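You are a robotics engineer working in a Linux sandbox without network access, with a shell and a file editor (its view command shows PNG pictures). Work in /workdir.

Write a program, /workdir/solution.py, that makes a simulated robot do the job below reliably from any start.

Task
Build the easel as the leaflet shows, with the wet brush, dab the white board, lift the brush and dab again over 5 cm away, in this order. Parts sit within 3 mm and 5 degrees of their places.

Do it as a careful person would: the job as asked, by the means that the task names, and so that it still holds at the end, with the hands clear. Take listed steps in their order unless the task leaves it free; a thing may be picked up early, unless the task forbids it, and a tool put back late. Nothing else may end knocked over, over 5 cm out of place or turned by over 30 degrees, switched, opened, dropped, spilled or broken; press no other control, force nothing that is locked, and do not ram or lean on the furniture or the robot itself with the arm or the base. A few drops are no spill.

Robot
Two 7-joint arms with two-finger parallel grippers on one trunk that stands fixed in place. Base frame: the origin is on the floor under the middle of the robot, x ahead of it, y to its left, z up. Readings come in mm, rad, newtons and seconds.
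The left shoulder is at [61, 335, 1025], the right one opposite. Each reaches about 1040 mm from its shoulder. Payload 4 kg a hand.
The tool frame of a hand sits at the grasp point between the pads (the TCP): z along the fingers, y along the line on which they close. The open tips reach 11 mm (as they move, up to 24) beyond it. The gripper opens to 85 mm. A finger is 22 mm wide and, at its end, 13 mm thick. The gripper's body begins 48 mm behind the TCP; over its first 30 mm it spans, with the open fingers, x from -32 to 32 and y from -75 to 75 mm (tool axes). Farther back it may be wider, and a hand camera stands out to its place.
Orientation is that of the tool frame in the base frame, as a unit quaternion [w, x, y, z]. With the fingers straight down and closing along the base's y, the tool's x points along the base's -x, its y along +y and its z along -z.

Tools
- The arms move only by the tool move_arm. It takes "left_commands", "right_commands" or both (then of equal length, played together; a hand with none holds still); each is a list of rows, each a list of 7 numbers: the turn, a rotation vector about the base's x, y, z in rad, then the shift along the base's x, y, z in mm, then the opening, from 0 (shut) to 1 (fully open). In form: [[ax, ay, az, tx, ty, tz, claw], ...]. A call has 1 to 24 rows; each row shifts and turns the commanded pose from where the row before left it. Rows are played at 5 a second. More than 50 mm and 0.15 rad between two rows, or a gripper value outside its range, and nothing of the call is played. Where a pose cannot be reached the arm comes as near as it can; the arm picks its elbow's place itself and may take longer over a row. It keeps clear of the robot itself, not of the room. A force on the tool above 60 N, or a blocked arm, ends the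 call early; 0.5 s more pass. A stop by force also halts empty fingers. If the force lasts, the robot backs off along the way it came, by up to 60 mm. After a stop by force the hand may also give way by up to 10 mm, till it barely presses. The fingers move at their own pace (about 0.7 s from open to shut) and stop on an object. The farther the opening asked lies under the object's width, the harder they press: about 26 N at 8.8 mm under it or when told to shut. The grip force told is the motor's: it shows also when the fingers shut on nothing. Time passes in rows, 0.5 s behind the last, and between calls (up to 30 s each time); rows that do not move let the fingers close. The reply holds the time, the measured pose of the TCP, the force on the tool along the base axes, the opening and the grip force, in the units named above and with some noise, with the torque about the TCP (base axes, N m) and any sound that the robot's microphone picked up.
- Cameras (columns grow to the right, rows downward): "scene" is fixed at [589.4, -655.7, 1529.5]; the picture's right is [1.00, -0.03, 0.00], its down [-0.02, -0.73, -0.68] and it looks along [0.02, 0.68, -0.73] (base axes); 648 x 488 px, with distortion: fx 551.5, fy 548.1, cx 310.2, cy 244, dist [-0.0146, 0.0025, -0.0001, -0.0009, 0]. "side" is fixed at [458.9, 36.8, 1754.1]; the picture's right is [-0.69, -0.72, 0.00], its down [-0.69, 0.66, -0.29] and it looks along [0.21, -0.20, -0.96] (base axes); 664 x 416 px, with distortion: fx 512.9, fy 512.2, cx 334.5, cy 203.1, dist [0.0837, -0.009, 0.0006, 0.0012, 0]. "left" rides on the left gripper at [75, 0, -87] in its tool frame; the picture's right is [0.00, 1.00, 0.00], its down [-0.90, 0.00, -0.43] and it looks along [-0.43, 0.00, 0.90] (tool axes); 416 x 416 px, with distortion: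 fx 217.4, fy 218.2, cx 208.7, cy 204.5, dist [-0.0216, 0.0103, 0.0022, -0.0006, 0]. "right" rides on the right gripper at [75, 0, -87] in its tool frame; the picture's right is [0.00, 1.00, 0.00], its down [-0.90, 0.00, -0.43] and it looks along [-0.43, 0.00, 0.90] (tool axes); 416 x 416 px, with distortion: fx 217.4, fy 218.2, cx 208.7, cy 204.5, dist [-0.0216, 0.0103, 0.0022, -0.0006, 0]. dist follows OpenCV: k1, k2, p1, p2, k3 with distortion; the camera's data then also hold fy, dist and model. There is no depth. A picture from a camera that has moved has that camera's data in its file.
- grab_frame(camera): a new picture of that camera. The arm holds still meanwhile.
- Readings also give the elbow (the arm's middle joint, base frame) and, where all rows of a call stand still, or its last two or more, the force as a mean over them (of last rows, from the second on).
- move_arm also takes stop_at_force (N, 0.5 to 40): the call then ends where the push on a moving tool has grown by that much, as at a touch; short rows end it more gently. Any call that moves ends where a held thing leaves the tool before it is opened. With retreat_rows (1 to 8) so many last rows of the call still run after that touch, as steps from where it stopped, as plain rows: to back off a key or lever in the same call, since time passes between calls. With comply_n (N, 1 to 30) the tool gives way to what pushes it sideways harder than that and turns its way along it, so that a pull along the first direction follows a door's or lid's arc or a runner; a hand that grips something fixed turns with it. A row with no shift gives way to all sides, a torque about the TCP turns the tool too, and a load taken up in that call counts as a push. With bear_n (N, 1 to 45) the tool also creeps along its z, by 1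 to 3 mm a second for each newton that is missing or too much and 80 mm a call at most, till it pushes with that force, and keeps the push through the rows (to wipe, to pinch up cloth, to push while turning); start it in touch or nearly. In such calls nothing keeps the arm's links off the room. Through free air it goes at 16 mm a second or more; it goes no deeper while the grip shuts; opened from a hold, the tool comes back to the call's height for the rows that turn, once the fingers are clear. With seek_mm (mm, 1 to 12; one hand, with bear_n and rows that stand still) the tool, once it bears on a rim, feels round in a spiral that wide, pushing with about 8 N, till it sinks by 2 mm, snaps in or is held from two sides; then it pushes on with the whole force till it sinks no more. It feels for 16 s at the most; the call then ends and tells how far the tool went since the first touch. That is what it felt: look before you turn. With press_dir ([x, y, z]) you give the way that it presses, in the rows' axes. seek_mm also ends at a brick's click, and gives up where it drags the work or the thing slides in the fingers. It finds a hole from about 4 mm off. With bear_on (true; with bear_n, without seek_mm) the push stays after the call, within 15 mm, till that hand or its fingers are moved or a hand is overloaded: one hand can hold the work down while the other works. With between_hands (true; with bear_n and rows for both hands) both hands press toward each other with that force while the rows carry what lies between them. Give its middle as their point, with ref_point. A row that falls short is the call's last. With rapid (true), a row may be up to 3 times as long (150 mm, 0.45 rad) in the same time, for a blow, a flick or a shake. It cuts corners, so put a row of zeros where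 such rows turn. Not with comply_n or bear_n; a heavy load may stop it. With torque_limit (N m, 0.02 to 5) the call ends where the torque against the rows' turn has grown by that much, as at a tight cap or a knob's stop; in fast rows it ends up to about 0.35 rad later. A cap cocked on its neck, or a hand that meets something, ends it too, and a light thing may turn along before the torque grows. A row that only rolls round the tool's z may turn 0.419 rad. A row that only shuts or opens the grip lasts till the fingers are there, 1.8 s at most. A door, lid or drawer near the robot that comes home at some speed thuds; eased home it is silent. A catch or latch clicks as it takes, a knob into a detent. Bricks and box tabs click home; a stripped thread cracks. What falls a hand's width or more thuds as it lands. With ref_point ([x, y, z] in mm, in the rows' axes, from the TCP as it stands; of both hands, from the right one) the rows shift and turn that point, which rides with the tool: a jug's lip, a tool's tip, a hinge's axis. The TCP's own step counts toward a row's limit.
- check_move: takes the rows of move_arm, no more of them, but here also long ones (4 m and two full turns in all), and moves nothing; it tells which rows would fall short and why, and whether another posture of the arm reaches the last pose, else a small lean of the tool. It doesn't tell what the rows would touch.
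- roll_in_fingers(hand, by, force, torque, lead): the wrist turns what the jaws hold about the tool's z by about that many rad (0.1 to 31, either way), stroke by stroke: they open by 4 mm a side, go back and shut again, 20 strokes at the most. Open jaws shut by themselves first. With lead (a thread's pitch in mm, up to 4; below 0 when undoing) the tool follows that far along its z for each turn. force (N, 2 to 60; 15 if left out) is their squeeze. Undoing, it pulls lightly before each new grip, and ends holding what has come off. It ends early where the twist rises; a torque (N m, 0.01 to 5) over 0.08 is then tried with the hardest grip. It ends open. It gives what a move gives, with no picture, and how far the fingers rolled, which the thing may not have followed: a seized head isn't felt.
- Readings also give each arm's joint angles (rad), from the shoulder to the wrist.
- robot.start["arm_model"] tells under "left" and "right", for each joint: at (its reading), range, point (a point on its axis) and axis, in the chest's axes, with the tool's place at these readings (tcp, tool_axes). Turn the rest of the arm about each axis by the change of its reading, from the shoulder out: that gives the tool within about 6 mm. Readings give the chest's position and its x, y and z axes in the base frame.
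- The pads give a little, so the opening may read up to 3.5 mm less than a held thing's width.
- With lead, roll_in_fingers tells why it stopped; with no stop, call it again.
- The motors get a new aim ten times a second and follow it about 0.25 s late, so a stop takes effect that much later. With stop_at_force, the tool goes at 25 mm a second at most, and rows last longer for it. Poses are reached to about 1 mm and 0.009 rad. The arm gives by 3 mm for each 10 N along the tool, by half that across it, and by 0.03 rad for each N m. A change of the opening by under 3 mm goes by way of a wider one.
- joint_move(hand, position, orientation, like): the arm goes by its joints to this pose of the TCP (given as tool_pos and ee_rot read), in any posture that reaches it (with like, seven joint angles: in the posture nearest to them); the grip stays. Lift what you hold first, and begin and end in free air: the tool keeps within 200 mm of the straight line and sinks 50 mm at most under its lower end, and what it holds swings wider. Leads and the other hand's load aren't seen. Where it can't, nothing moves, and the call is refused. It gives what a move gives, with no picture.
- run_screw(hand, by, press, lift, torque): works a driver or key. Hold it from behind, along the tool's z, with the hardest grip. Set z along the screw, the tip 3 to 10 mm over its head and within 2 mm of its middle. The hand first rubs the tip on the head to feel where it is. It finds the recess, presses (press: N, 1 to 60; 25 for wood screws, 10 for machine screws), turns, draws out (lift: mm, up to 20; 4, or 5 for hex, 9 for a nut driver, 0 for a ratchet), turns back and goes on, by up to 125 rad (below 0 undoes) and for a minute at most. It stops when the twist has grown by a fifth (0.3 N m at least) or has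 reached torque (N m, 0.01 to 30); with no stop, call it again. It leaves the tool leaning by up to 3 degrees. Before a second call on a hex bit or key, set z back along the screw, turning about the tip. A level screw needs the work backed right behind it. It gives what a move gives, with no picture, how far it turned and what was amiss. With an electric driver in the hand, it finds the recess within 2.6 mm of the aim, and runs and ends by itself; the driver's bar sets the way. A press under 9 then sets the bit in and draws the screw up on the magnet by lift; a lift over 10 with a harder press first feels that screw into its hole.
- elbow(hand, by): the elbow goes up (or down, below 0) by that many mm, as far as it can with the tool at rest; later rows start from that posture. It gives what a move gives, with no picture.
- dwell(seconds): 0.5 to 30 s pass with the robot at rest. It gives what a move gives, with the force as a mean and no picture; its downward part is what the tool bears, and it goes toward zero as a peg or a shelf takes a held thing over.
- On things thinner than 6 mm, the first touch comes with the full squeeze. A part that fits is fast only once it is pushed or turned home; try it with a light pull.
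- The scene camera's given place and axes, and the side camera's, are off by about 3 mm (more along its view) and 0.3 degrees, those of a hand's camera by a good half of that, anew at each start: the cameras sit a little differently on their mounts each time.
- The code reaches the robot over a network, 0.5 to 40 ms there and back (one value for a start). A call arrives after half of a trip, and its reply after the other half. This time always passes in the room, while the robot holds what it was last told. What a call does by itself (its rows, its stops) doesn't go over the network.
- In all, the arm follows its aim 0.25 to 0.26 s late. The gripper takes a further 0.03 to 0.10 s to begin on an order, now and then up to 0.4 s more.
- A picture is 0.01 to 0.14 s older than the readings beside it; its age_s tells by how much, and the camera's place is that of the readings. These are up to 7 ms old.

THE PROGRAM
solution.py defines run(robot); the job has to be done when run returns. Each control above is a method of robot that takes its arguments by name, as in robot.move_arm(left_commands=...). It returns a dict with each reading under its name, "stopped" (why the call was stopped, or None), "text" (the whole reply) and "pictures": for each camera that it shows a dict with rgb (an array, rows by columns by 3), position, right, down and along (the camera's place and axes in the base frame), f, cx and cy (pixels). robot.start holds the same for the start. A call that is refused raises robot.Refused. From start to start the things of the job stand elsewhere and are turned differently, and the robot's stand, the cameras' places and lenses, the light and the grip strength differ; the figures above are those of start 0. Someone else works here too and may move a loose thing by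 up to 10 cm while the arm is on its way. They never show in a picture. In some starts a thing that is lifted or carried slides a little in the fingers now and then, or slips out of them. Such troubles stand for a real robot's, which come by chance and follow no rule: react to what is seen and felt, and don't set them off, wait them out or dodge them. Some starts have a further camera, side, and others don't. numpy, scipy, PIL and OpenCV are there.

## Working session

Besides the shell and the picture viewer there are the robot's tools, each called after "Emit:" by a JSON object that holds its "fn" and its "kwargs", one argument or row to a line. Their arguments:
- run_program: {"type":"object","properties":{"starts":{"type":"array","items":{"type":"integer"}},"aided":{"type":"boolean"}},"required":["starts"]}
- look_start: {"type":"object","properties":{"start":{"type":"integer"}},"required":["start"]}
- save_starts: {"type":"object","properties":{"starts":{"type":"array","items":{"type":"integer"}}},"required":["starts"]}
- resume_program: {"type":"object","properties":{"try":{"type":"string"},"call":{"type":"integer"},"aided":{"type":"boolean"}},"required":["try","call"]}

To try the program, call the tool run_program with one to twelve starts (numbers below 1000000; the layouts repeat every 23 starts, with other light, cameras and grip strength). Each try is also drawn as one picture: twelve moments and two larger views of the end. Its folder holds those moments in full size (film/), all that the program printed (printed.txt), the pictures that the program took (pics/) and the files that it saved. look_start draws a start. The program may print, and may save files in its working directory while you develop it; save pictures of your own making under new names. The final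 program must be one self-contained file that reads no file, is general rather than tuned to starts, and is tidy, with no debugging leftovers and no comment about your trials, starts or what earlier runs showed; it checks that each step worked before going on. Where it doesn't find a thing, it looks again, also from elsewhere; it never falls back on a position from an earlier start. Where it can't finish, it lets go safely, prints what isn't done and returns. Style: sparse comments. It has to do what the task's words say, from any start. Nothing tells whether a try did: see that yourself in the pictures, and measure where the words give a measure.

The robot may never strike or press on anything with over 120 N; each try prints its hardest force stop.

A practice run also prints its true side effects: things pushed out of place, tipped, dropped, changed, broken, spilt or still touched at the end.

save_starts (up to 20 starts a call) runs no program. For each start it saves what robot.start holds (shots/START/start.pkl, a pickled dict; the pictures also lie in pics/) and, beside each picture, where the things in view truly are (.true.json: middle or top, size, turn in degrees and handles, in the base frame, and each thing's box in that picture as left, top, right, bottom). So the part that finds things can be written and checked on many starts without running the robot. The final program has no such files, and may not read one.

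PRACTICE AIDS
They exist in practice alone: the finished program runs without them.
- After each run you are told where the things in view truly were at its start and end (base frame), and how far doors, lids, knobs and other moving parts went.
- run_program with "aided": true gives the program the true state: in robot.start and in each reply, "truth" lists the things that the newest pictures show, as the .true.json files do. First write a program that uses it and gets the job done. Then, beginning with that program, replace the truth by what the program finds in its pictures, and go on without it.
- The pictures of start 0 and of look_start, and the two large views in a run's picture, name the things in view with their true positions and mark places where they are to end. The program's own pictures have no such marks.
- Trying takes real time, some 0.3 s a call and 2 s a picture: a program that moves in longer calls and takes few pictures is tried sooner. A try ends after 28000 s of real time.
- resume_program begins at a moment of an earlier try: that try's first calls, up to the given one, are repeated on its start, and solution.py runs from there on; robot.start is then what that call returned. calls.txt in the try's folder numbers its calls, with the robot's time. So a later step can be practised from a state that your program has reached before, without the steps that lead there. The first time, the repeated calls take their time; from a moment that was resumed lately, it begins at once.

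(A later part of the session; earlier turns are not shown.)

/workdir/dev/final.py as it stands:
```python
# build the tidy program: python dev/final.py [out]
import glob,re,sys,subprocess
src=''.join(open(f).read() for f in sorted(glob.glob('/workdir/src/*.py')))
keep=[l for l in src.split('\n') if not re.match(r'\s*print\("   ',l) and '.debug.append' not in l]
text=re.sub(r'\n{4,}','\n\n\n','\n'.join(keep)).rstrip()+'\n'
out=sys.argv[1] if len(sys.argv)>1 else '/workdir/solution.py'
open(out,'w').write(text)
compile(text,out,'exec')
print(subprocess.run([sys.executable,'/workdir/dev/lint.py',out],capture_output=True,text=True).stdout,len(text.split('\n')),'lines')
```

```bash
cd /workdir; grep -H "Setback\|Stopped\|Not done" runs/03[6-9]*/debug.txt runs/04*/debug.txt runs/043*/printed.txt 2>/dev/null | cut -c6-120; python dev/ev.py 044 045 2>&1 | tail -25 | cut -c1-170
```

```text
036_start0/debug.txt:Setback: the cheek slipped out of the fingers.
036_start0/debug.txt:Setback: the cheek is out of reach.
036_start0/debug.txt:Setback: the cheek is out of reach.
036_start0/debug.txt:Setback: the cheek is out of reach.
036_start0/debug.txt:Setback: the cheek is out of reach.
036_start1/debug.txt:Setback: row 1 steps farther than a row can; nothing moved.
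036_start16/debug.txt:Setback: the cheek slipped out of the fingers.
036_start19/debug.txt:Setback: the cheek slipped out of the fingers.
036_start4/debug.txt:Setback: the cheek slipped out of the fingers.
036_start4/debug.txt:Setback: the cheek is out of reach.
036_start4/debug.txt:Setback: the cheek is out of reach.
036_start4/debug.txt:Setback: the cheek is out of reach.
036_start4/debug.txt:Setback: the cheek is out of reach.
036_start6/debug.txt:Setback: the cheek slipped out of the fingers.
036_start6/debug.txt:Setback: the cheek is out of reach.
036_start6/debug.txt:Setback: the cheek is out of reach.
036_start6/debug.txt:Setback: the cheek is out of reach.
036_start6/debug.txt:Setback: the cheek is out of reach.
037_start0/debug.txt:Setback: the cheek slipped out of the fingers.
037_start1/debug.txt:Setback: the left arm finds no way.
037_start18/debug.txt:Setback: the left arm met something on its way.
037_start18/debug.txt:Setback: the left arm met something on its way.
037_start18/debug.txt:Setback: the left arm met something on its way.
037_start18/debug.txt:Setback: the left arm met something on its way.
037_start18/debug.txt:Setback: the left arm met something on its way.
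037_start18/debug.txt:Setback: the left arm met something on its way.
037_start21/debug.txt:Setback: the cheek slipped out of the fingers.
037_start4/debug.txt:Setback: the cheek slipped out of the fingers.
037_start4/debug.txt:Setback: the left arm finds no way.
037_start4/debug.txt:Setback: the left arm finds no way.
037_start4/debug.txt:Setback: the left arm finds no way.
037_start4/debug.txt:Setback: the left arm finds no way.
037_start4/debug.txt:Setback: the left arm finds no way.
037_start6/debug.txt:Setback: the cheek slipped out of the fingers.
039_start18/debug.txt:Setback: the cross bar slipped out of the fingers.
039_start18/debug.txt:Setback: the cross bar has fallen and was not found.
039_start18/debug.txt:Setback: the cross bar has fallen and was not found.
039_start18/debug.txt:Setback: the cross bar has fallen and was not found.
039_start18/debug.txt:Setback: the cross bar is out of reach.
039_start18/debug.txt:Setback: the cross bar is out of reach.
039_start21/debug.txt:Setback: the cross bar slipped out of the fingers.
039_start21/debug.txt:Setback: the cross bar does not go into its place.
039_start21/debug.txt:Setback: the cross bar does not go into its place.
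039_start21/debug.txt:Setback: the cross bar does not go into its place.
039_start21/debug.txt:Setback: the cross bar does not go into its place.
039_start21/debug.txt:Setback: the cross bar does not go into its place.
039_start22/debug.txt:Setback: the cross bar slipped out of the fingers.
039_start22/debug.txt:Setback: the cross bar is out of reach.
039_start22/debug.txt:Setback: the cross bar is out of reach.
039_start22/debug.txt:Setback: the cross bar is out of reach.
039_start22/debug.txt:Setback: the cross bar is out of reach.
039_start22/debug.txt:Setback: the cross bar is out of reach.
039_start3/debug.txt:Setback: the cross bar slipped out of the fingers.
039_start5/debug.txt:Setback: the cross bar slipped out of the fingers.
039_start5/debug.txt:Setback: the cross bar does not go into its place.
039_start5/debug.txt:Setback: the cross bar does not go into its place.
039_start5/debug.txt:Setback: the cross bar does not go into its place.
039_start5/debug.txt:Setback: the cross bar does not go into its place.
039_start5/debug.txt:Setback: the cross bar slipped out of the fingers.
039_start7/debug.txt:Setback: the cross bar slipped out of the fingers.
040_start24/debug.txt:Setback: the brush cannot be passed to the other hand.
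040_start24/debug.txt:Setback: the brush cannot be passed to the other hand.
040_start27/debug.txt:Setback: the left arm finds no way.
040_start27/debug.txt:Setback: the brush cannot be passed to the other hand.
040_start27/debug.txt:Setback: the brush cannot be passed to the other hand.
040_start27/debug.txt:Not done: the board did not stay in place.
040_start32/debug.txt:Setback: the brush does not go into its place.
040_start32/debug.txt:Setback: the brush cannot be passed to the other hand.
040_start32/debug.txt:Setback: the brush cannot be passed to the other hand.
040_start32/debug.txt:Setback: the brush cannot be passed to the other hand.
040_start32/debug.txt:Setback: the brush cannot be passed to the other hand.
040_start32/debug.txt:Setback: the brush cannot be passed to the other hand.
040_start34/debug.txt:Setback: the cross bar slipped out of the fingers.
040_start35/debug.txt:Setback: the left arm finds no way.
040_start35/debug.txt:Setback: the cross bar slipped out of the fingers.
040_start35/debug.txt:Setback: the brush does not go into its place.
040_start35/debug.txt:Setback: the brush cannot be passed to the other hand.
040_start35/debug.txt:Setback: the brush cannot be passed to the other hand.
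040_start35/debug.txt:Setback: the brush cannot be passed to the other hand.
040_start35/debug.txt:Setback: the brush cannot be passed to the other hand.
040_start35/debug.txt:Setback: the brush cannot be passed to the other hand.
041_start41/debug.txt:Setback: the board does not go into its place.
041_start41/debug.txt:Setback: the board is not in its place.
041_start41/debug.txt:Setback: the board does not go into its place.
041_start41/debug.txt:Setback: the board does not go into its place.
041_start41/debug.txt:Setback: the board does not go into its place.
041_start41/debug.txt:Setback: the board does not go into its place.
041_start42/debug.txt:Setback: the cross bar slipped out of the fingers.
041_start44/debug.txt:Setback: the cheek slipped out of the fingers.
041_start45/debug.txt:Setback: the cross bar could not be picked up.
041_start45/debug.txt:Setback: the cross bar could not be picked up.
041_start45/debug.txt:Setback: the brush leaves no mark on the board.
041_start45/debug.txt:Setback: the brush leaves no mark on the board.
041_start45/debug.txt:Setback: the brush leaves no mark on the board.
041_start45/debug.txt:Setback: the brush leaves no mark on the board.
041_start45/debug.txt:Setback: the brush leaves no mark on the board.
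041_start45/debug.txt:Setback: the brush leaves no mark on the board.
041_start45/debug.txt:Setback: the brush leaves no mark on the board.
041_start48/debug.txt:Setback: the cheek slipped out of the fingers.
044_start112/debug.txt:Setback: the cheek slipped out of the fingers.
044_start112/debug.txt:Not done: the cheek and the cheek and the cross bar did not stay in place.
   [(361, 'check')]
   c0@164 easel cheek slid [-3.6  0.2  1.9]
045_start128
   [(376, 'check')]
   board@236 white board holder moved [-1.  1.  0.  7.]
045_start129
   [(378, 'check')]
   c0@148 easel cheek slid [-31.3  -0.4  40.4]
   c0@154 easel cheek slid [-2.3  0.5  3.4]
   board@262 white board holder moved [-3. -1.  0. -7.]
   d0@299 brush rest moved [-14. -12.  21.   0.]
   d0@300 brush rest moved [ -8.  -9. -21.   0.]
   d0@300 wet brush moved [  5.   5. -23.   3.]
   d1@337 easel cheek slid [4.4 1.7 0.2]
045_start130
   [(405, 'check')]
   board@309 white board holder moved [ -1.   0.   0. -17.]
045_start131
   [(312, 'check')]
045_start135
   [(390, 'check')]
   board@291 white board holder moved [  1.  -2.   0. -18.]
045_start137
   [(354, 'check')]
   c0@123 easel cheek slid [-3.2  0.3  2. ]
```

```bash
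cd /workdir; python dev/final.py; python dev/lint.py 2>&1 | tail -5; awk 'length>125' solution.py | head; wc -l solution.py; cp solution.py dev/final_v2.py; cat dev/remeasure.py
```

```text
slide unused local i
longest line 125 over 130: 0
 2127 lines
Traceback (most recent call last):
  File "/workdir/dev/lint.py", line 3, in <module>
    s=open(sys.argv[1]).read();t=ast.parse(s)
           ~~~~~~~~^^^
IndexError: list index out of range
2126 solution.py
# re-measure the easel's parts in a run's own pictures: remeasure.py RUN footx footy yaw from  groups...
exec(open('/workdir/dev/off.py').read())
run=glob.glob('/workdir/runs/'+sys.argv[1]+'*')[0];fx,fy,fyaw=map(float,sys.argv[2:5]);lo=int(sys.argv[5])
w=World(R0(pickle.load(open('/workdir/shots/0/start.pkl','rb'))));w.cameras['side']=Camera(.3,3);w.edge=480
files=sorted(f for f in glob.glob(run+'/pics/*.png') if f[-8:] in('left.png','ight.png'));num=lambda f:int(os.path.basename(f)[:3])
foot=Thing('foot',FOOT,flat(fx,fy,740,fyaw*DEG));w.things=[foot]
V=[];
for f in files:
    if num(f)>=lo: v=loadview(f,w);v.i=num(f);V.append(v)
fit([[foot]],V,FLAT/(1,1,10,10,10,1),[w.cameras['left'],w.cameras['right']]);F=foot.T;print(xyz(F),w.cameras['left'].error,w.cameras['right'].error)
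parts=[Thing('c+',CHEEK,foot.T@CHEEK_PLACES[0]),Thing('c-',CHEEK,foot.T@CHEEK_PLACES[1]),Thing('bar',BAR,foot.T@BAR_PLACES[0]),Thing('board',BOARD,foot.T@BOARD_PLACE)]
places=CHEEK_PLACES+[BAR_PLACES[0],BOARD_PLACE];w.things+=parts
groups=[]
for v in V:
    if groups and v.i-groups[-1][-1].i<=(1 if v.i<V[-1].i else 4): groups[-1].append(v)
    else: groups.append([v])
for vs in groups:
    foot.T=F
    for p,pl in zip(parts,places): p.T=foot.T@pl
    s=fit([[foot]],vs,FLAT,reaches=(5,3,2,2));n=np.sum(foot.matches,0)[0]
    if n<40: continue
    o=f'{[v.i for v in vs]} foot {s:.2f}/{n:.0f} {xyz(inv(F)@foot.T)[[0,1,3]].round(1)}'
    for p,pl in zip(parts,places):
        s=fit([[p]],vs,np.array([.05,.05,.05,4,4,2]),reaches=(5,3,2,2));n=np.sum(p.matches,0)[0]
        if n>25 and s>.4: o+=f' | {p.name} {s:.2f}/{n:.0f} {(apply(inv(F)@p.T,p.shape.centre)-apply(pl,p.shape.centre)).round(1)}'
    print(o)
if len(sys.argv)>6:
    for p,pl in zip(parts,places): p.T=F@pl
    foot.T=F;ims=[draw(v,w.things,size=620) for v in V if str(v.i) in sys.argv[6:]]
    cv2.imwrite('/workdir/out/p.png',np.hstack([cv2.copyMakeBorder(i,0,640-i.shape[0],0,0,0) for i in ims]))
```

Emit:
{"fn": "run_program", "kwargs": {
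  "starts": [200,201,202,203,204,205,206,207,208,209,210,211]
}}

```text
start 200: the program ran to its end; ended at 666 s after 312 calls; force stops 0; side effects: none; picture: runs/047_start200/film.png
truly, at the start (base frame, mm): easel foot middle [641.0, 61.0, 752.0], turned -105.0 degrees; easel cheek middle [655.0, 303.0, 827.0], turned -87.0 degrees; easel cheek middle [657.0, 261.0, 827.0], turned -87.0 degrees; cross bar middle [658.0, 219.0, 764.0], turned 3.0 degrees; white board middle [831.0, -15.0, 848.0], turned -56.0 degrees; wet brush middle [603.0, -136.0, 768.0], turned -100.0 degrees; easel parts holder middle [656.0, 261.0, 749.0], turned -87.0 degrees; mini canvas middle [650.0, 485.0, 748.0], turned -85.0 degrees; paint set middle [760.0, 475.0, 749.0], turned -94.0 degrees; brush rest middle [603.0, -136.0, 755.0], turned -100.0 degrees
truly, at the end (base frame, mm): easel foot middle [622.0, 62.0, 752.0], turned -91.0 degrees; easel cheek middle [624.0, 108.0, 828.0], turned -91.0 degrees; easel cheek middle [623.0, 17.0, 828.0], turned -91.0 degrees; cross bar middle [652.0, 62.0, 824.0], turned 89.0 degrees; white board middle [621.0, 62.0, 888.0], turned -91.0 degrees; wet brush middle [605.0, -126.0, 768.0], turned -100.0 degrees; mini canvas middle [650.0, 485.0, 748.0], turned -85.0 degrees; paint set middle [760.0, 475.0, 749.0], turned -94.0 degrees; easel parts holder middle [656.0, 262.0, 749.0], turned -88.0 degrees

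start 201: the program ran to its end; ended at 618 s after 318 calls; force stops 0; side effects: none; picture: runs/047_start201/film.png
truly, at the start (base frame, mm): easel foot middle [668.0, -32.0, 752.0], turned -97.0 degrees; easel cheek middle [674.0, 188.0, 827.0], turned -117.0 degrees; easel cheek middle [655.0, 150.0, 827.0], turned -117.0 degrees; cross bar middle [635.0, 113.0, 764.0], turned -27.0 degrees; white board middle [819.0, -272.0, 848.0], turned -74.0 degrees; wet brush middle [569.0, -257.0, 768.0], turned -97.0 degrees; brush rest middle [569.0, -257.0, 755.0], turned -97.0 degrees; grey joint bracket middle [575.0, -450.0, 756.0], turned -90.0 degrees; mixing slab middle [695.0, -245.0, 746.0], turned -90.0 degrees; blue servo middle [685.0, -465.0, 760.0], turned -90.0 degrees; grey joint bracket middle [575.0, -535.0, 756.0], turned -90.0 degrees; easel parts holder middle [654.0, 150.0, 749.0], turned -117.0 degrees; white board holder middle [819.0, -272.0, 765.0], turned -74.0 degrees; mini canvas middle [600.0, 385.0, 748.0], turned -85.0 degrees; long link middle [794.0, -465.0, 790.0], turned -90.0 degrees; blue servo middle [685.0, -555.0, 760.0], turned -90.0 degrees
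truly, at the end (base frame, mm): easel foot middle [565.0, -43.0, 752.0], turned -91.0 degrees; easel cheek middle [567.0, 3.0, 828.0], turned -91.0 degrees; easel cheek middle [566.0, -88.0, 828.0], turned -91.0 degrees; cross bar middle [595.0, -43.0, 824.0], turned -91.0 degrees; white board middle [564.0, -44.0, 888.0], turned -91.0 degrees; wet brush middle [569.0, -267.0, 768.0], turned -97.0 degrees; mini canvas middle [600.0, 385.0, 748.0], turned -85.0 degrees; grey joint bracket middle [575.0, -535.0, 756.0], turned -90.0 degrees; grey joint bracket middle [575.0, -450.0, 756.0], turned -90.0 degrees; paint set middle [710.0, 375.0, 749.0], turned -94.0 degrees; arm turntable middle [590.0, -645.0, 753.0], turned -90.0 degrees; blue servo middle [685.0, -465.0, 760.0], turned -90.0 degrees; blue servo middle [685.0, -555.0, 760.0], turned -90.0 degrees

start 202: the program ran to its end; ended at 713 s after 321 calls; force stops 0; side effects: none; picture: runs/047_start202/film.png
truly, at the start (base frame, mm): easel foot middle [705.0, -46.0, 752.0], turned 49.0 degrees; easel cheek middle [609.0, 214.0, 827.0], turned -106.0 degrees; easel cheek middle [597.0, 173.0, 827.0], turned -106.0 degrees; cross bar middle [585.0, 133.0, 764.0], turned -16.0 degrees; white board middle [850.0, -281.0, 848.0], turned -111.0 degrees; wet brush middle [595.0, -284.0, 768.0], turned -92.0 degrees; brush rest middle [595.0, -284.0, 755.0], turned -92.0 degrees; grey joint bracket middle [575.0, -450.0, 756.0], turned -90.0 degrees; mixing slab middle [695.0, -245.0, 746.0], turned -90.0 degrees; blue servo middle [685.0, -465.0, 760.0], turned -90.0 degrees; grey joint bracket middle [575.0, -535.0, 756.0], turned -90.0 degrees; long link middle [794.0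, -465.0, 790.0], turned -90.0 degrees; blue servo middle [685.0, -555.0, 760.0], turned -90.0 degrees; white board holder middle [850.0, -281.0, 765.0], turned -111.0 degrees; mini canvas middle [600.0, 385.0, 748.0], turned -85.0 degrees
truly, at the end (base frame, mm): easel foot middle [562.0, -32.0, 752.0], turned -88.0 degrees; easel cheek middle [562.0, 14.0, 828.0], turned -88.0 degrees; easel cheek middle [565.0, -77.0, 828.0], turned -88.0 degrees; cross bar middle [592.0, -31.0, 824.0], turned -88.0 degrees; white board middle [561.0, -32.0, 888.0], turned -88.0 degrees; wet brush middle [593.0, -297.0, 768.0], turned -93.0 degrees; grey joint bracket middle [575.0, -535.0, 756.0], turned -90.0 degrees; arm turntable middle [590.0, -645.0, 753.0], turned -90.0 degrees; grey joint bracket middle [575.0, -450.0, 756.0], turned -90.0 degrees; mini canvas middle [600.0, 385.0, 748.0], turned -85.0 degrees; blue servo middle [685.0, -555.0, 760.0], turned -90.0 degrees; blue servo middle [705.0, -645.0, 760.0], turned -90.0 degrees; blue servo middle [685.0, -465.0, 760.0], turned -90.0 degrees; paint set middle [710.0, 375.0, 749.0], turned -94.0 degrees; test stand middle [640.0, -866.0, 841.0], turned -90.0 degrees; short link middle [794.0, -530.0, 781.0], turned -90.0 degrees

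start 203: the program ran to its end; ended at 647 s after 289 calls; force stops 0; side effects: none; picture: runs/047_start203/film.png
truly, at the start (base frame, mm): easel foot middle [695.0, 70.0, 752.0], turned 159.0 degrees; easel cheek middle [585.0, 319.0, 827.0], turned -65.0 degrees; easel cheek middle [603.0, 281.0, 827.0], turned -65.0 degrees; cross bar middle [620.0, 242.0, 764.0], turned 25.0 degrees; white board middle [844.0, -113.0, 848.0], turned -100.0 degrees; wet brush middle [542.0, -117.0, 768.0], turned -81.0 degrees; brush rest middle [542.0, -117.0, 755.0], turned -81.0 degrees; grey joint bracket middle [575.0, -300.0, 756.0], turned -90.0 degrees; mixing slab middle [695.0, -95.0, 746.0], turned -90.0 degrees; easel parts holder middle [602.0, 280.0, 749.0], turned -65.0 degrees; blue servo middle [685.0, -315.0, 760.0], turned -90.0 degrees; grey joint bracket middle [575.0, -385.0, 756.0], turned -90.0 degrees; long link middle [794.0, -315.0, 790.0], turned -90.0 degrees; blue servo middle [685.0, -405.0, 760.0], turned -90.0 degrees; white board holder middle [844.0, -113.0, 765.0], turned -100.0 degrees; long link middle [836.0, -315.0, 790.0], turned -90.0 degrees
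truly, at the end (base frame, mm): easel foot middle [613.0, 77.0, 752.0], turned -103.0 degrees; easel cheek middle [624.0, 120.0, 828.0], turned -104.0 degrees; easel cheek middle [603.0, 33.0, 828.0], turned -104.0 degrees; cross bar middle [642.0, 70.0, 824.0], turned 76.0 degrees; white board middle [611.0, 77.0, 888.0], turned -104.0 degrees; wet brush middle [540.0, -108.0, 768.0], turned -82.0 degrees; arm turntable middle [590.0, -495.0, 753.0], turned -90.0 degrees; grey joint bracket middle [575.0, -385.0, 756.0], turned -90.0 degrees; grey joint bracket middle [575.0, -300.0, 756.0], turned -90.0 degrees; blue servo middle [685.0, -405.0, 760.0], turned -90.0 degrees; blue servo middle [705.0, -495.0, 760.0], turned -90.0 degrees; test stand middle [640.0, -716.0, 841.0], turned -90.0 degrees; blue servo middle [685.0, -315.0, 760.0], turned -90.0 degrees

start 204: the program ran to its end; ended at 908 s after 457 calls; force stops 0; side effects: none; picture: runs/047_start204/film.png
truly, at the start (base frame, mm): easel foot middle [676.0, 30.0, 752.0], turned 88.0 degrees; easel cheek middle [615.0, 247.0, 827.0], turned -89.0 degrees; easel cheek middle [616.0, 205.0, 827.0], turned -89.0 degrees; cross bar middle [615.0, 163.0, 764.0], turned 1.0 degrees; white board middle [839.0, -179.0, 848.0], turned -89.0 degrees; wet brush middle [570.0, -124.0, 768.0], turned -87.0 degrees; easel parts holder middle [615.0, 205.0, 749.0], turned -89.0 degrees; brush rest middle [570.0, -124.0, 755.0], turned -87.0 degrees; grey joint bracket middle [575.0, -400.0, 756.0], turned -90.0 degrees; mixing slab middle [695.0, -195.0, 746.0], turned -90.0 degrees; mini canvas middle [600.0, 435.0, 748.0], turned -85.0 degrees; blue servo middle [685.0,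 -415.0, 760.0], turned -90.0 degrees; grey joint bracket middle [575.0, -485.0, 756.0], turned -90.0 degrees; paint set middle [710.0, 425.0, 749.0], turned -94.0 degrees; long link middle [794.0, -415.0, 790.0], turned -90.0 degrees
truly, at the end (base frame, mm): easel foot middle [635.0, 7.0, 752.0], turned -103.0 degrees; easel cheek middle [646.0, 51.0, 828.0], turned -103.0 degrees; easel cheek middle [626.0, -37.0, 828.0], turned -103.0 degrees; cross bar middle [664.0, 0.0, 824.0], turned 77.0 degrees; white board middle [633.0, 7.0, 888.0], turned -103.0 degrees; wet brush middle [568.0, -134.0, 768.0], turned -90.0 degrees; grey joint bracket middle [575.0, -485.0, 756.0], turned -90.0 degrees; grey joint bracket middle [575.0, -400.0, 756.0], turned -90.0 degrees; arm turntable middle [590.0, -595.0, 753.0], turned -90.0 degrees; blue servo middle [685.0, -505.0, 760.0], turned -90.0 degrees; blue servo middle [685.0, -415.0, 760.0], turned -90.0 degrees; blue servo middle [705.0, -595.0, 760.0], turned -90.0 degrees; mini canvas middle [600.0, 435.0, 748.0], turned -85.0 degrees; short link middle [794.0, -480.0, 781.0], turned -90.0 degrees; long link middle [794.0, -415.0, 790.0], turned -90.0 degrees

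start 205: the program ran to its end; ended at 691 s after 302 calls; force stops 0; side effects: none; picture: runs/047_start205/film.png
truly, at the start (base frame, mm): easel foot middle [609.0, 14.0, 752.0], turned -161.0 degrees; easel cheek middle [683.0, 276.0, 827.0], turned -125.0 degrees; easel cheek middle [659.0, 241.0, 827.0], turned -125.0 degrees; cross bar middle [634.0, 207.0, 764.0], turned -35.0 degrees; white board middle [804.0, -129.0, 848.0], turned -75.0 degrees; wet brush middle [575.0, -234.0, 768.0], turned -90.0 degrees; brush rest middle [575.0, -234.0, 755.0], turned -90.0 degrees; mixing slab middle [695.0, -195.0, 746.0], turned -90.0 degrees; grey joint bracket middle [575.0, -400.0, 756.0], turned -90.0 degrees
truly, at the end (base frame, mm): easel foot middle [578.0, 20.0, 752.0], turned -102.0 degrees; easel cheek middle [589.0, 64.0, 828.0], turned -102.0 degrees; easel cheek middle [570.0, -24.0, 828.0], turned -103.0 degrees; cross bar middle [607.0, 14.0, 824.0], turned -102.0 degrees; white board middle [577.0, 20.0, 888.0], turned -102.0 degrees; wet brush middle [576.0, -242.0, 768.0], turned -90.0 degrees; mini canvas middle [600.0, 435.0, 748.0], turned -85.0 degrees; paint set middle [710.0, 425.0, 749.0], turned -94.0 degrees; grey joint bracket middle [575.0, -485.0, 756.0], turned -90.0 degrees; arm turntable middle [590.0, -595.0, 753.0], turned -90.0 degrees

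start 206: the program ran to its end; ended at 640 s after 303 calls; force stops 0; side effects: none; picture: runs/047_start206/film.png
truly, at the start (base frame, mm): easel foot middle [687.0, -56.0, 752.0], turned 174.0 degrees; easel cheek middle [633.0, 211.0, 827.0], turned -62.0 degrees; easel cheek middle [653.0, 174.0, 827.0], turned -62.0 degrees; cross bar middle [672.0, 137.0, 764.0], turned 28.0 degrees; white board middle [871.0, -253.0, 848.0], turned -118.0 degrees; wet brush middle [580.0, -202.0, 768.0], turned -92.0 degrees; brush rest middle [580.0, -202.0, 755.0], turned -92.0 degrees; easel parts holder middle [652.0, 173.0, 749.0], turned -62.0 degrees; grey joint bracket middle [625.0, -450.0, 756.0], turned -90.0 degrees; mini canvas middle [650.0, 385.0, 748.0], turned -85.0 degrees; mixing slab middle [745.0, -245.0, 746.0], turned -90.0 degrees; grey joint bracket middle [625.0, -535.0, 756.0], turned -90.0 degrees; blue servo middle [735.0, -465.0, 760.0], turned -90.0 degrees; paint set middle [760.0, 375.0, 749.0], turned -94.0 degrees
truly, at the end (base frame, mm): easel foot middle [626.0, 1.0, 752.0], turned -97.0 degrees; easel cheek middle [633.0, 45.0, 828.0], turned -98.0 degrees; easel cheek middle [621.0, -44.0, 828.0], turned -97.0 degrees; cross bar middle [655.0, -4.0, 824.0], turned 83.0 degrees; white board middle [625.0, 1.0, 888.0], turned -98.0 degrees; wet brush middle [581.0, -212.0, 768.0], turned -92.0 degrees; grey joint bracket middle [625.0, -535.0, 756.0], turned -90.0 degrees; grey joint bracket middle [625.0, -450.0, 756.0], turned -90.0 degrees; arm turntable middle [640.0, -645.0, 753.0], turned -90.0 degrees; blue servo middle [735.0, -465.0, 760.0], turned -90.0 degrees; blue servo middle [735.0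, -555.0, 760.0], turned -90.0 degrees

start 207: the program ran to its end; ended at 643 s after 329 calls; force stops 0; side effects: none; picture: runs/047_start207/film.png
truly, at the start (base frame, mm): easel foot middle [686.0, -40.0, 752.0], turned -175.0 degrees; easel cheek middle [698.0, 171.0, 827.0], turned -60.0 degrees; easel cheek middle [719.0, 134.0, 827.0], turned -60.0 degrees; cross bar middle [739.0, 97.0, 764.0], turned 30.0 degrees; white board middle [841.0, -190.0, 848.0], turned -93.0 degrees; wet brush middle [548.0, -233.0, 768.0], turned -71.0 degrees; brush rest middle [548.0, -233.0, 755.0], turned -71.0 degrees; mixing slab middle [695.0, -245.0, 746.0], turned -90.0 degrees; grey joint bracket middle [575.0, -450.0, 756.0], turned -90.0 degrees; blue servo middle [685.0, -465.0, 760.0], turned -90.0 degrees; grey joint bracket middle [575.0, -535.0, 756.0], turned -90.0 degrees; easel parts holder middle [718.0, 134.0, 749.0], turned -60.0 degrees; mini canvas middle [600.0, 385.0, 748.0], turned -85.0 degrees; white board holder middle [841.0, -190.0, 765.0], turned -93.0 degrees; long link middle [794.0, -465.0, 790.0], turned -90.0 degrees
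truly, at the end (base frame, mm): easel foot middle [566.0, -11.0, 752.0], turned -95.0 degrees; easel cheek middle [571.0, 34.0, 828.0], turned -95.0 degrees; easel cheek middle [564.0, -56.0, 828.0], turned -95.0 degrees; cross bar middle [596.0, -13.0, 824.0], turned 85.0 degrees; white board middle [565.0, -10.0, 888.0], turned -95.0 degrees; wet brush middle [550.0, -242.0, 768.0], turned -71.0 degrees; mini canvas middle [600.0, 385.0, 748.0], turned -85.0 degrees; grey joint bracket middle [575.0, -535.0, 756.0], turned -90.0 degrees; arm turntable middle [590.0, -645.0, 753.0], turned -90.0 degrees; grey joint bracket middle [575.0, -450.0, 756.0], turned -90.0 degrees; paint set middle [710.0, 375.0, 749.0], turned -94.0 degrees; blue servo middle [685.0, -555.0, 760.0], turned -90.0 degrees

start 208: the program ran to its end; ended at 705 s after 302 calls; force stops 0; side effects: none; picture: runs/047_start208/film.png
truly, at the start (base frame, mm): easel foot middle [656.0, 67.0, 752.0], turned -176.0 degrees; easel cheek middle [603.0, 329.0, 827.0], turned -75.0 degrees; easel cheek middle [613.0, 288.0, 827.0], turned -75.0 degrees; cross bar middle [623.0, 247.0, 764.0], turned 15.0 degrees; white board middle [839.0, -41.0, 848.0], turned -95.0 degrees; wet brush middle [577.0, -167.0, 768.0], turned -106.0 degrees; easel parts holder middle [612.0, 288.0, 749.0], turned -75.0 degrees; brush rest middle [577.0, -167.0, 755.0], turned -106.0 degrees; mini canvas middle [600.0, 485.0, 748.0], turned -85.0 degrees; mixing slab middle [695.0, -145.0, 746.0], turned -90.0 degrees; grey joint bracket middle [575.0, -350.0, 756.0], turned -90.0 degrees; paint set middle [710.0, 475.0, 749.0], turned -94.0 degrees
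truly, at the end (base frame, mm): easel foot middle [605.0, 73.0, 752.0], turned -107.0 degrees; easel cheek middle [620.0, 116.0, 828.0], turned -107.0 degrees; easel cheek middle [593.0, 30.0, 828.0], turned -107.0 degrees; cross bar middle [634.0, 64.0, 824.0], turned 73.0 degrees; white board middle [604.0, 74.0, 888.0], turned -107.0 degrees; wet brush middle [580.0, -157.0, 768.0], turned -106.0 degrees; mini canvas middle [600.0, 485.0, 748.0], turned -85.0 degrees; arm turntable middle [590.0, -545.0, 753.0], turned -90.0 degrees; paint set middle [710.0, 475.0, 749.0], turned -94.0 degrees; grey joint bracket middle [575.0, -435.0, 756.0], turned -90.0 degrees; easel parts holder middle [612.0, 289.0, 749.0], turned -75.0 degrees; grey joint bracket middle [575.0, -350.0, 756.0], turned -90.0 degrees

start 209: the program ran to its end; ended at 680 s after 311 calls; force stops 0; side effects: none; picture: runs/047_start209/film.png
truly, at the start (base frame, mm): easel foot middle [637.0, 0.0, 752.0], turned 13.0 degrees; easel cheek middle [630.0, 218.0, 827.0], turned -101.0 degrees; easel cheek middle [622.0, 177.0, 827.0], turned -101.0 degrees; cross bar middle [613.0, 136.0, 764.0], turned -11.0 degrees; white board middle [809.0, -154.0, 848.0], turned -94.0 degrees; wet brush middle [593.0, -233.0, 768.0], turned -93.0 degrees; brush rest middle [593.0, -233.0, 755.0], turned -93.0 degrees; mixing slab middle [695.0, -195.0, 746.0], turned -90.0 degrees; grey joint bracket middle [575.0, -400.0, 756.0], turned -90.0 degrees; blue servo middle [685.0, -415.0, 760.0], turned -90.0 degrees; easel parts holder middle [621.0, 177.0, 749.0], turned -101.0 degrees; grey joint bracket middle [575.0, -485.0, 756.0], turned -90.0 degrees; white board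 holder middle [809.0, -154.0, 765.0], turned -94.0 degrees; long link middle [794.0, -415.0, 790.0], turned -90.0 degrees; blue servo middle [685.0, -505.0, 760.0], turned -90.0 degrees; mini canvas middle [600.0, 435.0, 748.0], turned -85.0 degrees
truly, at the end (base frame, mm): easel foot middle [566.0, -32.0, 752.0], turned -96.0 degrees; easel cheek middle [571.0, 13.0, 828.0], turned -96.0 degrees; easel cheek middle [562.0, -77.0, 828.0], turned -96.0 degrees; cross bar middle [595.0, -35.0, 824.0], turned -96.0 degrees; white board middle [565.0, -32.0, 888.0], turned -96.0 degrees; wet brush middle [591.0, -247.0, 768.0], turned -94.0 degrees; grey joint bracket middle [575.0, -485.0, 756.0], turned -90.0 degrees; grey joint bracket middle [575.0, -400.0, 756.0], turned -90.0 degrees; arm turntable middle [590.0, -595.0, 753.0], turned -90.0 degrees; blue servo middle [685.0, -505.0, 760.0], turned -90.0 degrees; blue servo middle [685.0, -415.0, 760.0], turned -90.0 degrees; blue servo middle [705.0, -595.0, 760.0], turned -90.0 degrees; mini canvas middle [600.0, 435.0, 748.0], turned -85.0 degrees; brush rest middle [593.0, -233.0, 755.0], turned -93.0 degrees; short link middle [794.0, -480.0, 781.0], turned -90.0 degrees; long link middle [794.0, -415.0, 790.0], turned -90.0 degrees

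start 210: the program ran to its end; ended at 644 s after 328 calls; force stops 0; side effects: none; picture: runs/047_start210/film.png
truly, at the start (base frame, mm): easel foot middle [592.0, 19.0, 752.0], turned -147.0 degrees; easel cheek middle [659.0, 243.0, 827.0], turned -86.0 degrees; easel cheek middle [662.0, 201.0, 827.0], turned -86.0 degrees; cross bar middle [664.0, 159.0, 764.0], turned 4.0 degrees; white board middle [824.0, -146.0, 848.0], turned -118.0 degrees; wet brush middle [551.0, -195.0, 768.0], turned -113.0 degrees; easel parts holder middle [661.0, 201.0, 749.0], turned -86.0 degrees; mini canvas middle [600.0, 435.0, 748.0], turned -85.0 degrees; brush rest middle [551.0, -195.0, 755.0], turned -113.0 degrees; paint set middle [710.0, 425.0, 749.0], turned -94.0 degrees
truly, at the end (base frame, mm): easel foot middle [582.0, 25.0, 752.0], turned -98.0 degrees; easel cheek middle [590.0, 70.0, 828.0], turned -99.0 degrees; easel cheek middle [577.0, -20.0, 828.0], turned -98.0 degrees; cross bar middle [612.0, 21.0, 824.0], turned 82.0 degrees; white board middle [581.0, 25.0, 888.0], turned -99.0 degrees; wet brush middle [553.0, -193.0, 768.0], turned -113.0 degrees; grey joint bracket middle [575.0, -485.0, 756.0], turned -90.0 degrees; grey joint bracket middle [575.0, -400.0, 756.0], turned -90.0 degrees; arm turntable middle [590.0, -595.0, 753.0], turned -90.0 degrees; blue servo middle [685.0, -505.0, 760.0], turned -90.0 degrees; blue servo middle [685.0, -415.0, 760.0], turned -90.0 degrees; blue servo middle [705.0, -595.0, 760.0], turned -90.0 degrees; mini canvas middle [600.0, 435.0, 748.0], turned -85.0 degrees; short link middle [794.0, -480.0, 781.0], turned -90.0 degrees; long link middle [794.0, -415.0, 790.0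], turned -90.0 degrees; brush rest middle [551.0, -195.0, 755.0], turned -113.0 degrees

start 211: the program ran to its end; ended at 634 s after 311 calls; force stops 0; side effects: none; picture: runs/047_start211/film.png
truly, at the start (base frame, mm): easel foot middle [631.0, 27.0, 752.0], turned -159.0 degrees; easel cheek middle [707.0, 268.0, 827.0], turned -90.0 degrees; easel cheek middle [707.0, 226.0, 827.0], turned -90.0 degrees; cross bar middle [706.0, 184.0, 764.0], turned 0.0 degrees; white board middle [843.0, -146.0, 848.0], turned -98.0 degrees; wet brush middle [557.0, -222.0, 768.0], turned -110.0 degrees; brush rest middle [557.0, -222.0, 755.0], turned -110.0 degrees; easel parts holder middle [706.0, 226.0, 749.0], turned -90.0 degrees; mini canvas middle [600.0, 435.0, 748.0], turned -85.0 degrees; paint set middle [710.0, 425.0, 749.0], turned -94.0 degrees; mixing slab middle [695.0, -195.0, 746.0], turned -90.0 degrees; grey joint bracket middle [575.0, -400.0, 756.0], turned -90.0 degrees
truly, at the end (base frame, mm): easel foot middle [590.0, 32.0, 752.0], turned -99.0 degrees; easel cheek middle [599.0, 76.0, 828.0], turned -99.0 degrees; easel cheek middle [584.0, -13.0, 828.0], turned -99.0 degrees; cross bar middle [620.0, 27.0, 824.0], turned 81.0 degrees; white board middle [589.0, 32.0, 888.0], turned -99.0 degrees; wet brush middle [553.0, -235.0, 768.0], turned -110.0 degrees; arm turntable middle [590.0, -595.0, 753.0], turned -90.0 degrees; grey joint bracket middle [575.0, -485.0, 756.0], turned -90.0 degrees; mini canvas middle [600.0, 435.0, 748.0], turned -85.0 degrees; grey joint bracket middle [575.0, -400.0, 756.0], turned -90.0 degrees; blue servo middle [685.0, -505.0, 760.0], turned -90.0 degrees; blue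 servo middle [705.0, -595.0, 760.0], turned -90.0 degrees; paint set middle [710.0, 425.0, 749.0], turned -94.0 degrees; test stand middle [640.0, -816.0, 841.0], turned -90.0 degrees; blue servo middle [685.0, -415.0, 760.0], turned -90.0 degrees; forearm link middle [794.0, -599.0, 768.0], turned -90.0 degrees
```

```bash
cd /workdir; ls runs | tail -20; for d in runs/047*; do echo "== $d"; cat $d/printed.txt; done; diff solution.py dev/final_v2.py && echo same
```

```text
045_start135
045_start137
046_start147
046_start148
046_start152
046_start153
046_start158
046_start175
047_start200
047_start201
047_start202
047_start203
047_start204
047_start205
047_start206
047_start207
047_start208
047_start209
047_start210
047_start211
== runs/047_start200
== runs/047_start201
== runs/047_start202
== runs/047_start203
== runs/047_start204
== runs/047_start205
== runs/047_start206
== runs/047_start207
== runs/047_start208
== runs/047_start209
== runs/047_start210
== runs/047_start211
same
```

```bash
cd /workdir; ls -la runs/047_start200 runs/047_start204; ls runs/047_start204/film; wc -l runs/047_start*/calls.txt; grep -n "print(" solution.py
```

```text
runs/047_start200:
total 1584
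drwxr-xr-x   4 agent agent    4096 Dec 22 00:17 .
drwxr-xr-x 159 agent agent    4096 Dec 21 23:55 ..
-rw-r--r--   1 agent agent    6604 Jan  1  1970 calls.txt
drwxr-xr-x   2 agent agent    4096 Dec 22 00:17 film
-rw-r--r--   1 agent agent 1477985 Jan  1  1970 film.png
drwxr-xr-x   2 agent agent   12288 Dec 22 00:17 pics
-rw-r--r--   1 agent agent       0 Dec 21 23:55 printed.txt
-rw-r--r--   1 agent agent  110125 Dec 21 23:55 solution.py

runs/047_start204:
total 1492
drwxr-xr-x   4 agent agent    4096 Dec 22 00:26 .
drwxr-xr-x 159 agent agent    4096 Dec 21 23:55 ..
-rw-r--r--   1 agent agent    9721 Jan  1  1970 calls.txt
drwxr-xr-x   2 agent agent    4096 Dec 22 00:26 film
-rw-r--r--   1 agent agent 1378225 Jan  1  1970 film.png
drwxr-xr-x   2 agent agent   12288 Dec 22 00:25 pics
-rw-r--r--   1 agent agent       0 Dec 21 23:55 printed.txt
-rw-r--r--   1 agent agent  110125 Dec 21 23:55 solution.py
00_0s.png
01_65s.png
02_122s.png
03_230s.png
04_349s.png
05_427s.png
06_576s.png
07_651s.png
08_728s.png
09_823s.png
10_853s.png
11_908s.png
  312 runs/047_start200/calls.txt
  318 runs/047_start201/calls.txt
  321 runs/047_start202/calls.txt
  289 runs/047_start203/calls.txt
  457 runs/047_start204/calls.txt
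  302 runs/047_start205/calls.txt
  303 runs/047_start206/calls.txt
  329 runs/047_start207/calls.txt
  302 runs/047_start208/calls.txt
  311 runs/047_start209/calls.txt
  328 runs/047_start210/calls.txt
  311 runs/047_start211/calls.txt
 3883 total
2056:                print(f"Not done: the {part.name} did not stay in its place.")
2098:                print(f"Setback: {trouble}.")
2125:            print(f"Stopped, as {trouble}. Not done: {'; '.join(name for name, _ in steps[done:])}.")
```

```bash
cd /workdir; sed -n 1990,2126p solution.py
```

```text
        def poses(off):
            return np.array([foot.T @ dab_pose(across, off, *pair) for pair in angles])

        depths, planned = [0.8, 2, 3.5, 5, 6.5], None
        for _ in range(10):
            if planned is None or brush.has_slid(planned):
                self.get(brush, foot, [dab_pose(0, -5, *pair) for pair in ((0, 10), (25, 10), (-25, 10), (0, -5), (0, -20))])
                arm, planned = brush.holder, brush.grip
            costs = np.abs(angles - (0, 10)).sum(1) / 30 + self.crowding(brush, poses(-5) @ inv(brush.grip))
            i = self.bring(brush, foot, poses(30), costs, poses(-5))
            views = self.both_views()
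            if not self.stayed(self.easel, views):
                continue
            self.check_load(arm, views)
            if brush.has_slid(planned):
                continue
            arm.move(poses(6)[i] @ inv(brush.grip))
            # The board gives way at a touch too light to feel, so the brush goes in by measure.
            arm.move(poses(-depths.pop(0))[i] @ inv(brush.grip), step=1, stop_at_force=2)
            arm.move(poses(40)[i] @ inv(brush.grip))
            mark = self.paint_mark(self.world.look(arm.other.side), across)
            if mark is not None and all(np.linalg.norm(mark - other) > 55 for other in self.marks):
                self.marks.append(mark)
                return
            if not depths:
                break
        raise Trouble("the brush leaves no mark on the board")

    def paint_mark(self, view, across):
        """Where on the board's face a blue mark shows near that spot, if one does."""
        steps = np.arange(-15, 16)
        spots = lattice(-2.3, across + steps, DAB_HEIGHT + steps)
        points = apply(self.foot.T @ BOARD_PLACE, spots)
        pixels = view.project(points).reshape(len(steps), len(steps), 2)
        behind_brush = np.isfinite(view.depth(points - view.T[:3, 3], [self.brush])).reshape(pixels.shape[:2])
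        hidden = cv2.dilate(np.uint8(behind_brush | (sample(view.free, pixels) < 0.9)), np.ones((11, 11)))
        patch = sample(view.rgb, pixels)
        red, _, blue = cv2.split(1 - cv2.GaussianBlur(patch, (0, 0), 1.5) / (cv2.GaussianBlur(patch, (0, 0), 7) + 0.01))
        paint = np.minimum(red, 3 * (red - blue)) * (1 - hidden)
        return spots[paint.argmax()] if paint.max() > 0.07 else None

    def put_brush_back(self):
        """Lay the brush on its rest, a little forward or back if that keeps it off the easel."""
        room = self.room_by_easel(self.rest.T @ np.array(BRUSH_PLACES), BRUSH.balls)
        self.install(self.brush, self.rest, [T for T, free in zip(BRUSH_PLACES, room) if free >= min(room.max(), 6)])

    # ------------------------------------------------------------ the whole job

    def parts_amiss(self):
        """Draw the hands back and see which parts do not sit at their places."""
        views = []
        for arm in self.world.arms:
            self.park(arm)
        for arm in self.world.arms:
            side = np.sign(arm.chain.shoulder[1])
            views.append(self.look_from(arm, self.foot.at(0, 0, 90), 300, self.azimuth(self.foot) - 65 * side, 45))
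            self.park(arm)
        self.stayed(self.easel, views)
        return [part for part in self.easel[1:] if not self.sits_well(part, self.foot, views)]

    def check_easel(self):
        """See that all is still in place; if the board has crept or holds the cheeks askew, set it down afresh."""
        if self.board not in self.easel or self.parts_amiss():
            self.install(self.board, self.foot, [BOARD_PLACE])
            for part in self.parts_amiss():
                print(f"Not done: the {part.name} did not stay in its place.")

    def steps(self):
        fit_to_foot = partial(self.install, base=self.foot)
        return [("find the things", self.survey),
                ("turn the foot to face the robot", self.face_foot),
                ("fit the first cheek", partial(fit_to_foot, self.cheeks[0], places=CHEEK_PLACES[:1])),
                ("fit the second cheek", partial(fit_to_foot, self.cheeks[1], places=CHEEK_PLACES[1:])),
                ("fit the cross bar", partial(fit_to_foot, self.bar, places=BAR_PLACES)),
                ("set the board on the easel", partial(fit_to_foot, self.board, places=[BOARD_PLACE])),
                ("dab the board", self.dab),
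                ("dab the board again", self.dab),
                ("put the brush back", self.put_brush_back),
                ("check the easel", self.check_easel)]

    def take_stock(self, trouble):
        """After a mishap, get the hands free and see how the held thing sits."""
        if isinstance(trouble, Slipped):
            arm, thing = trouble.arm, trouble.thing
            thing.T = shift(Z * (self.world.table + 60 - thing.at(thing.shape.centre)[2])) @ thing.T
            arm.set_opening(20)
            arm.move(arm.aim @ BACK, stop_at_force=8)
        for arm in sorted(self.world.arms, key=lambda arm: bool(arm.load)):
            if arm.load:
                with suppress(NoWay):
                    self.face(arm.other, arm.load)
                self.make_up_for_sag(arm)
            if isinstance(trouble, NoWay):
                arm.unwind()
            if not arm.load:
                self.park(arm)
        self.glance()

    def attempt(self, step):
        """Carry out a step; after a mishap, begin it again from where things are."""
        mishap = None
        for _ in range(6):
            try:
                if mishap:
                    self.take_stock(mishap)
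                return step()
            except Exception as trouble:
                print(f"Setback: {trouble}.")
                mishap = trouble
        raise mishap

    def stand_down(self):
        """Set down what is held, in its holder if that can be done, and draw the hands back."""
        for arm in self.world.arms:
            with suppress(Trouble, self.world.robot.Refused):
                if arm.load:
                    home, arm.load.place = arm.load.home
                    self.seat(arm.load, home)
            with suppress(Trouble, self.world.robot.Refused):
                if arm.load:
                    drop = apply(arm.load.T, arm.load.shape.corners)[:, 2].min() - self.world.table
                    arm.move(shift(-Z * (drop + 3)) @ arm.aim, step=5, stop_at_force=4)
                    self.let_go(arm)
                self.park(arm)


def run(robot):
    job = Job(robot)
    steps = job.steps()
    for done, (_, step) in enumerate(steps):
        try:
            job.attempt(step)
        except Exception as trouble:
            job.stand_down()
            print(f"Stopped, as {trouble}. Not done: {'; '.join(name for name, _ in steps[done:])}.")
            return
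```

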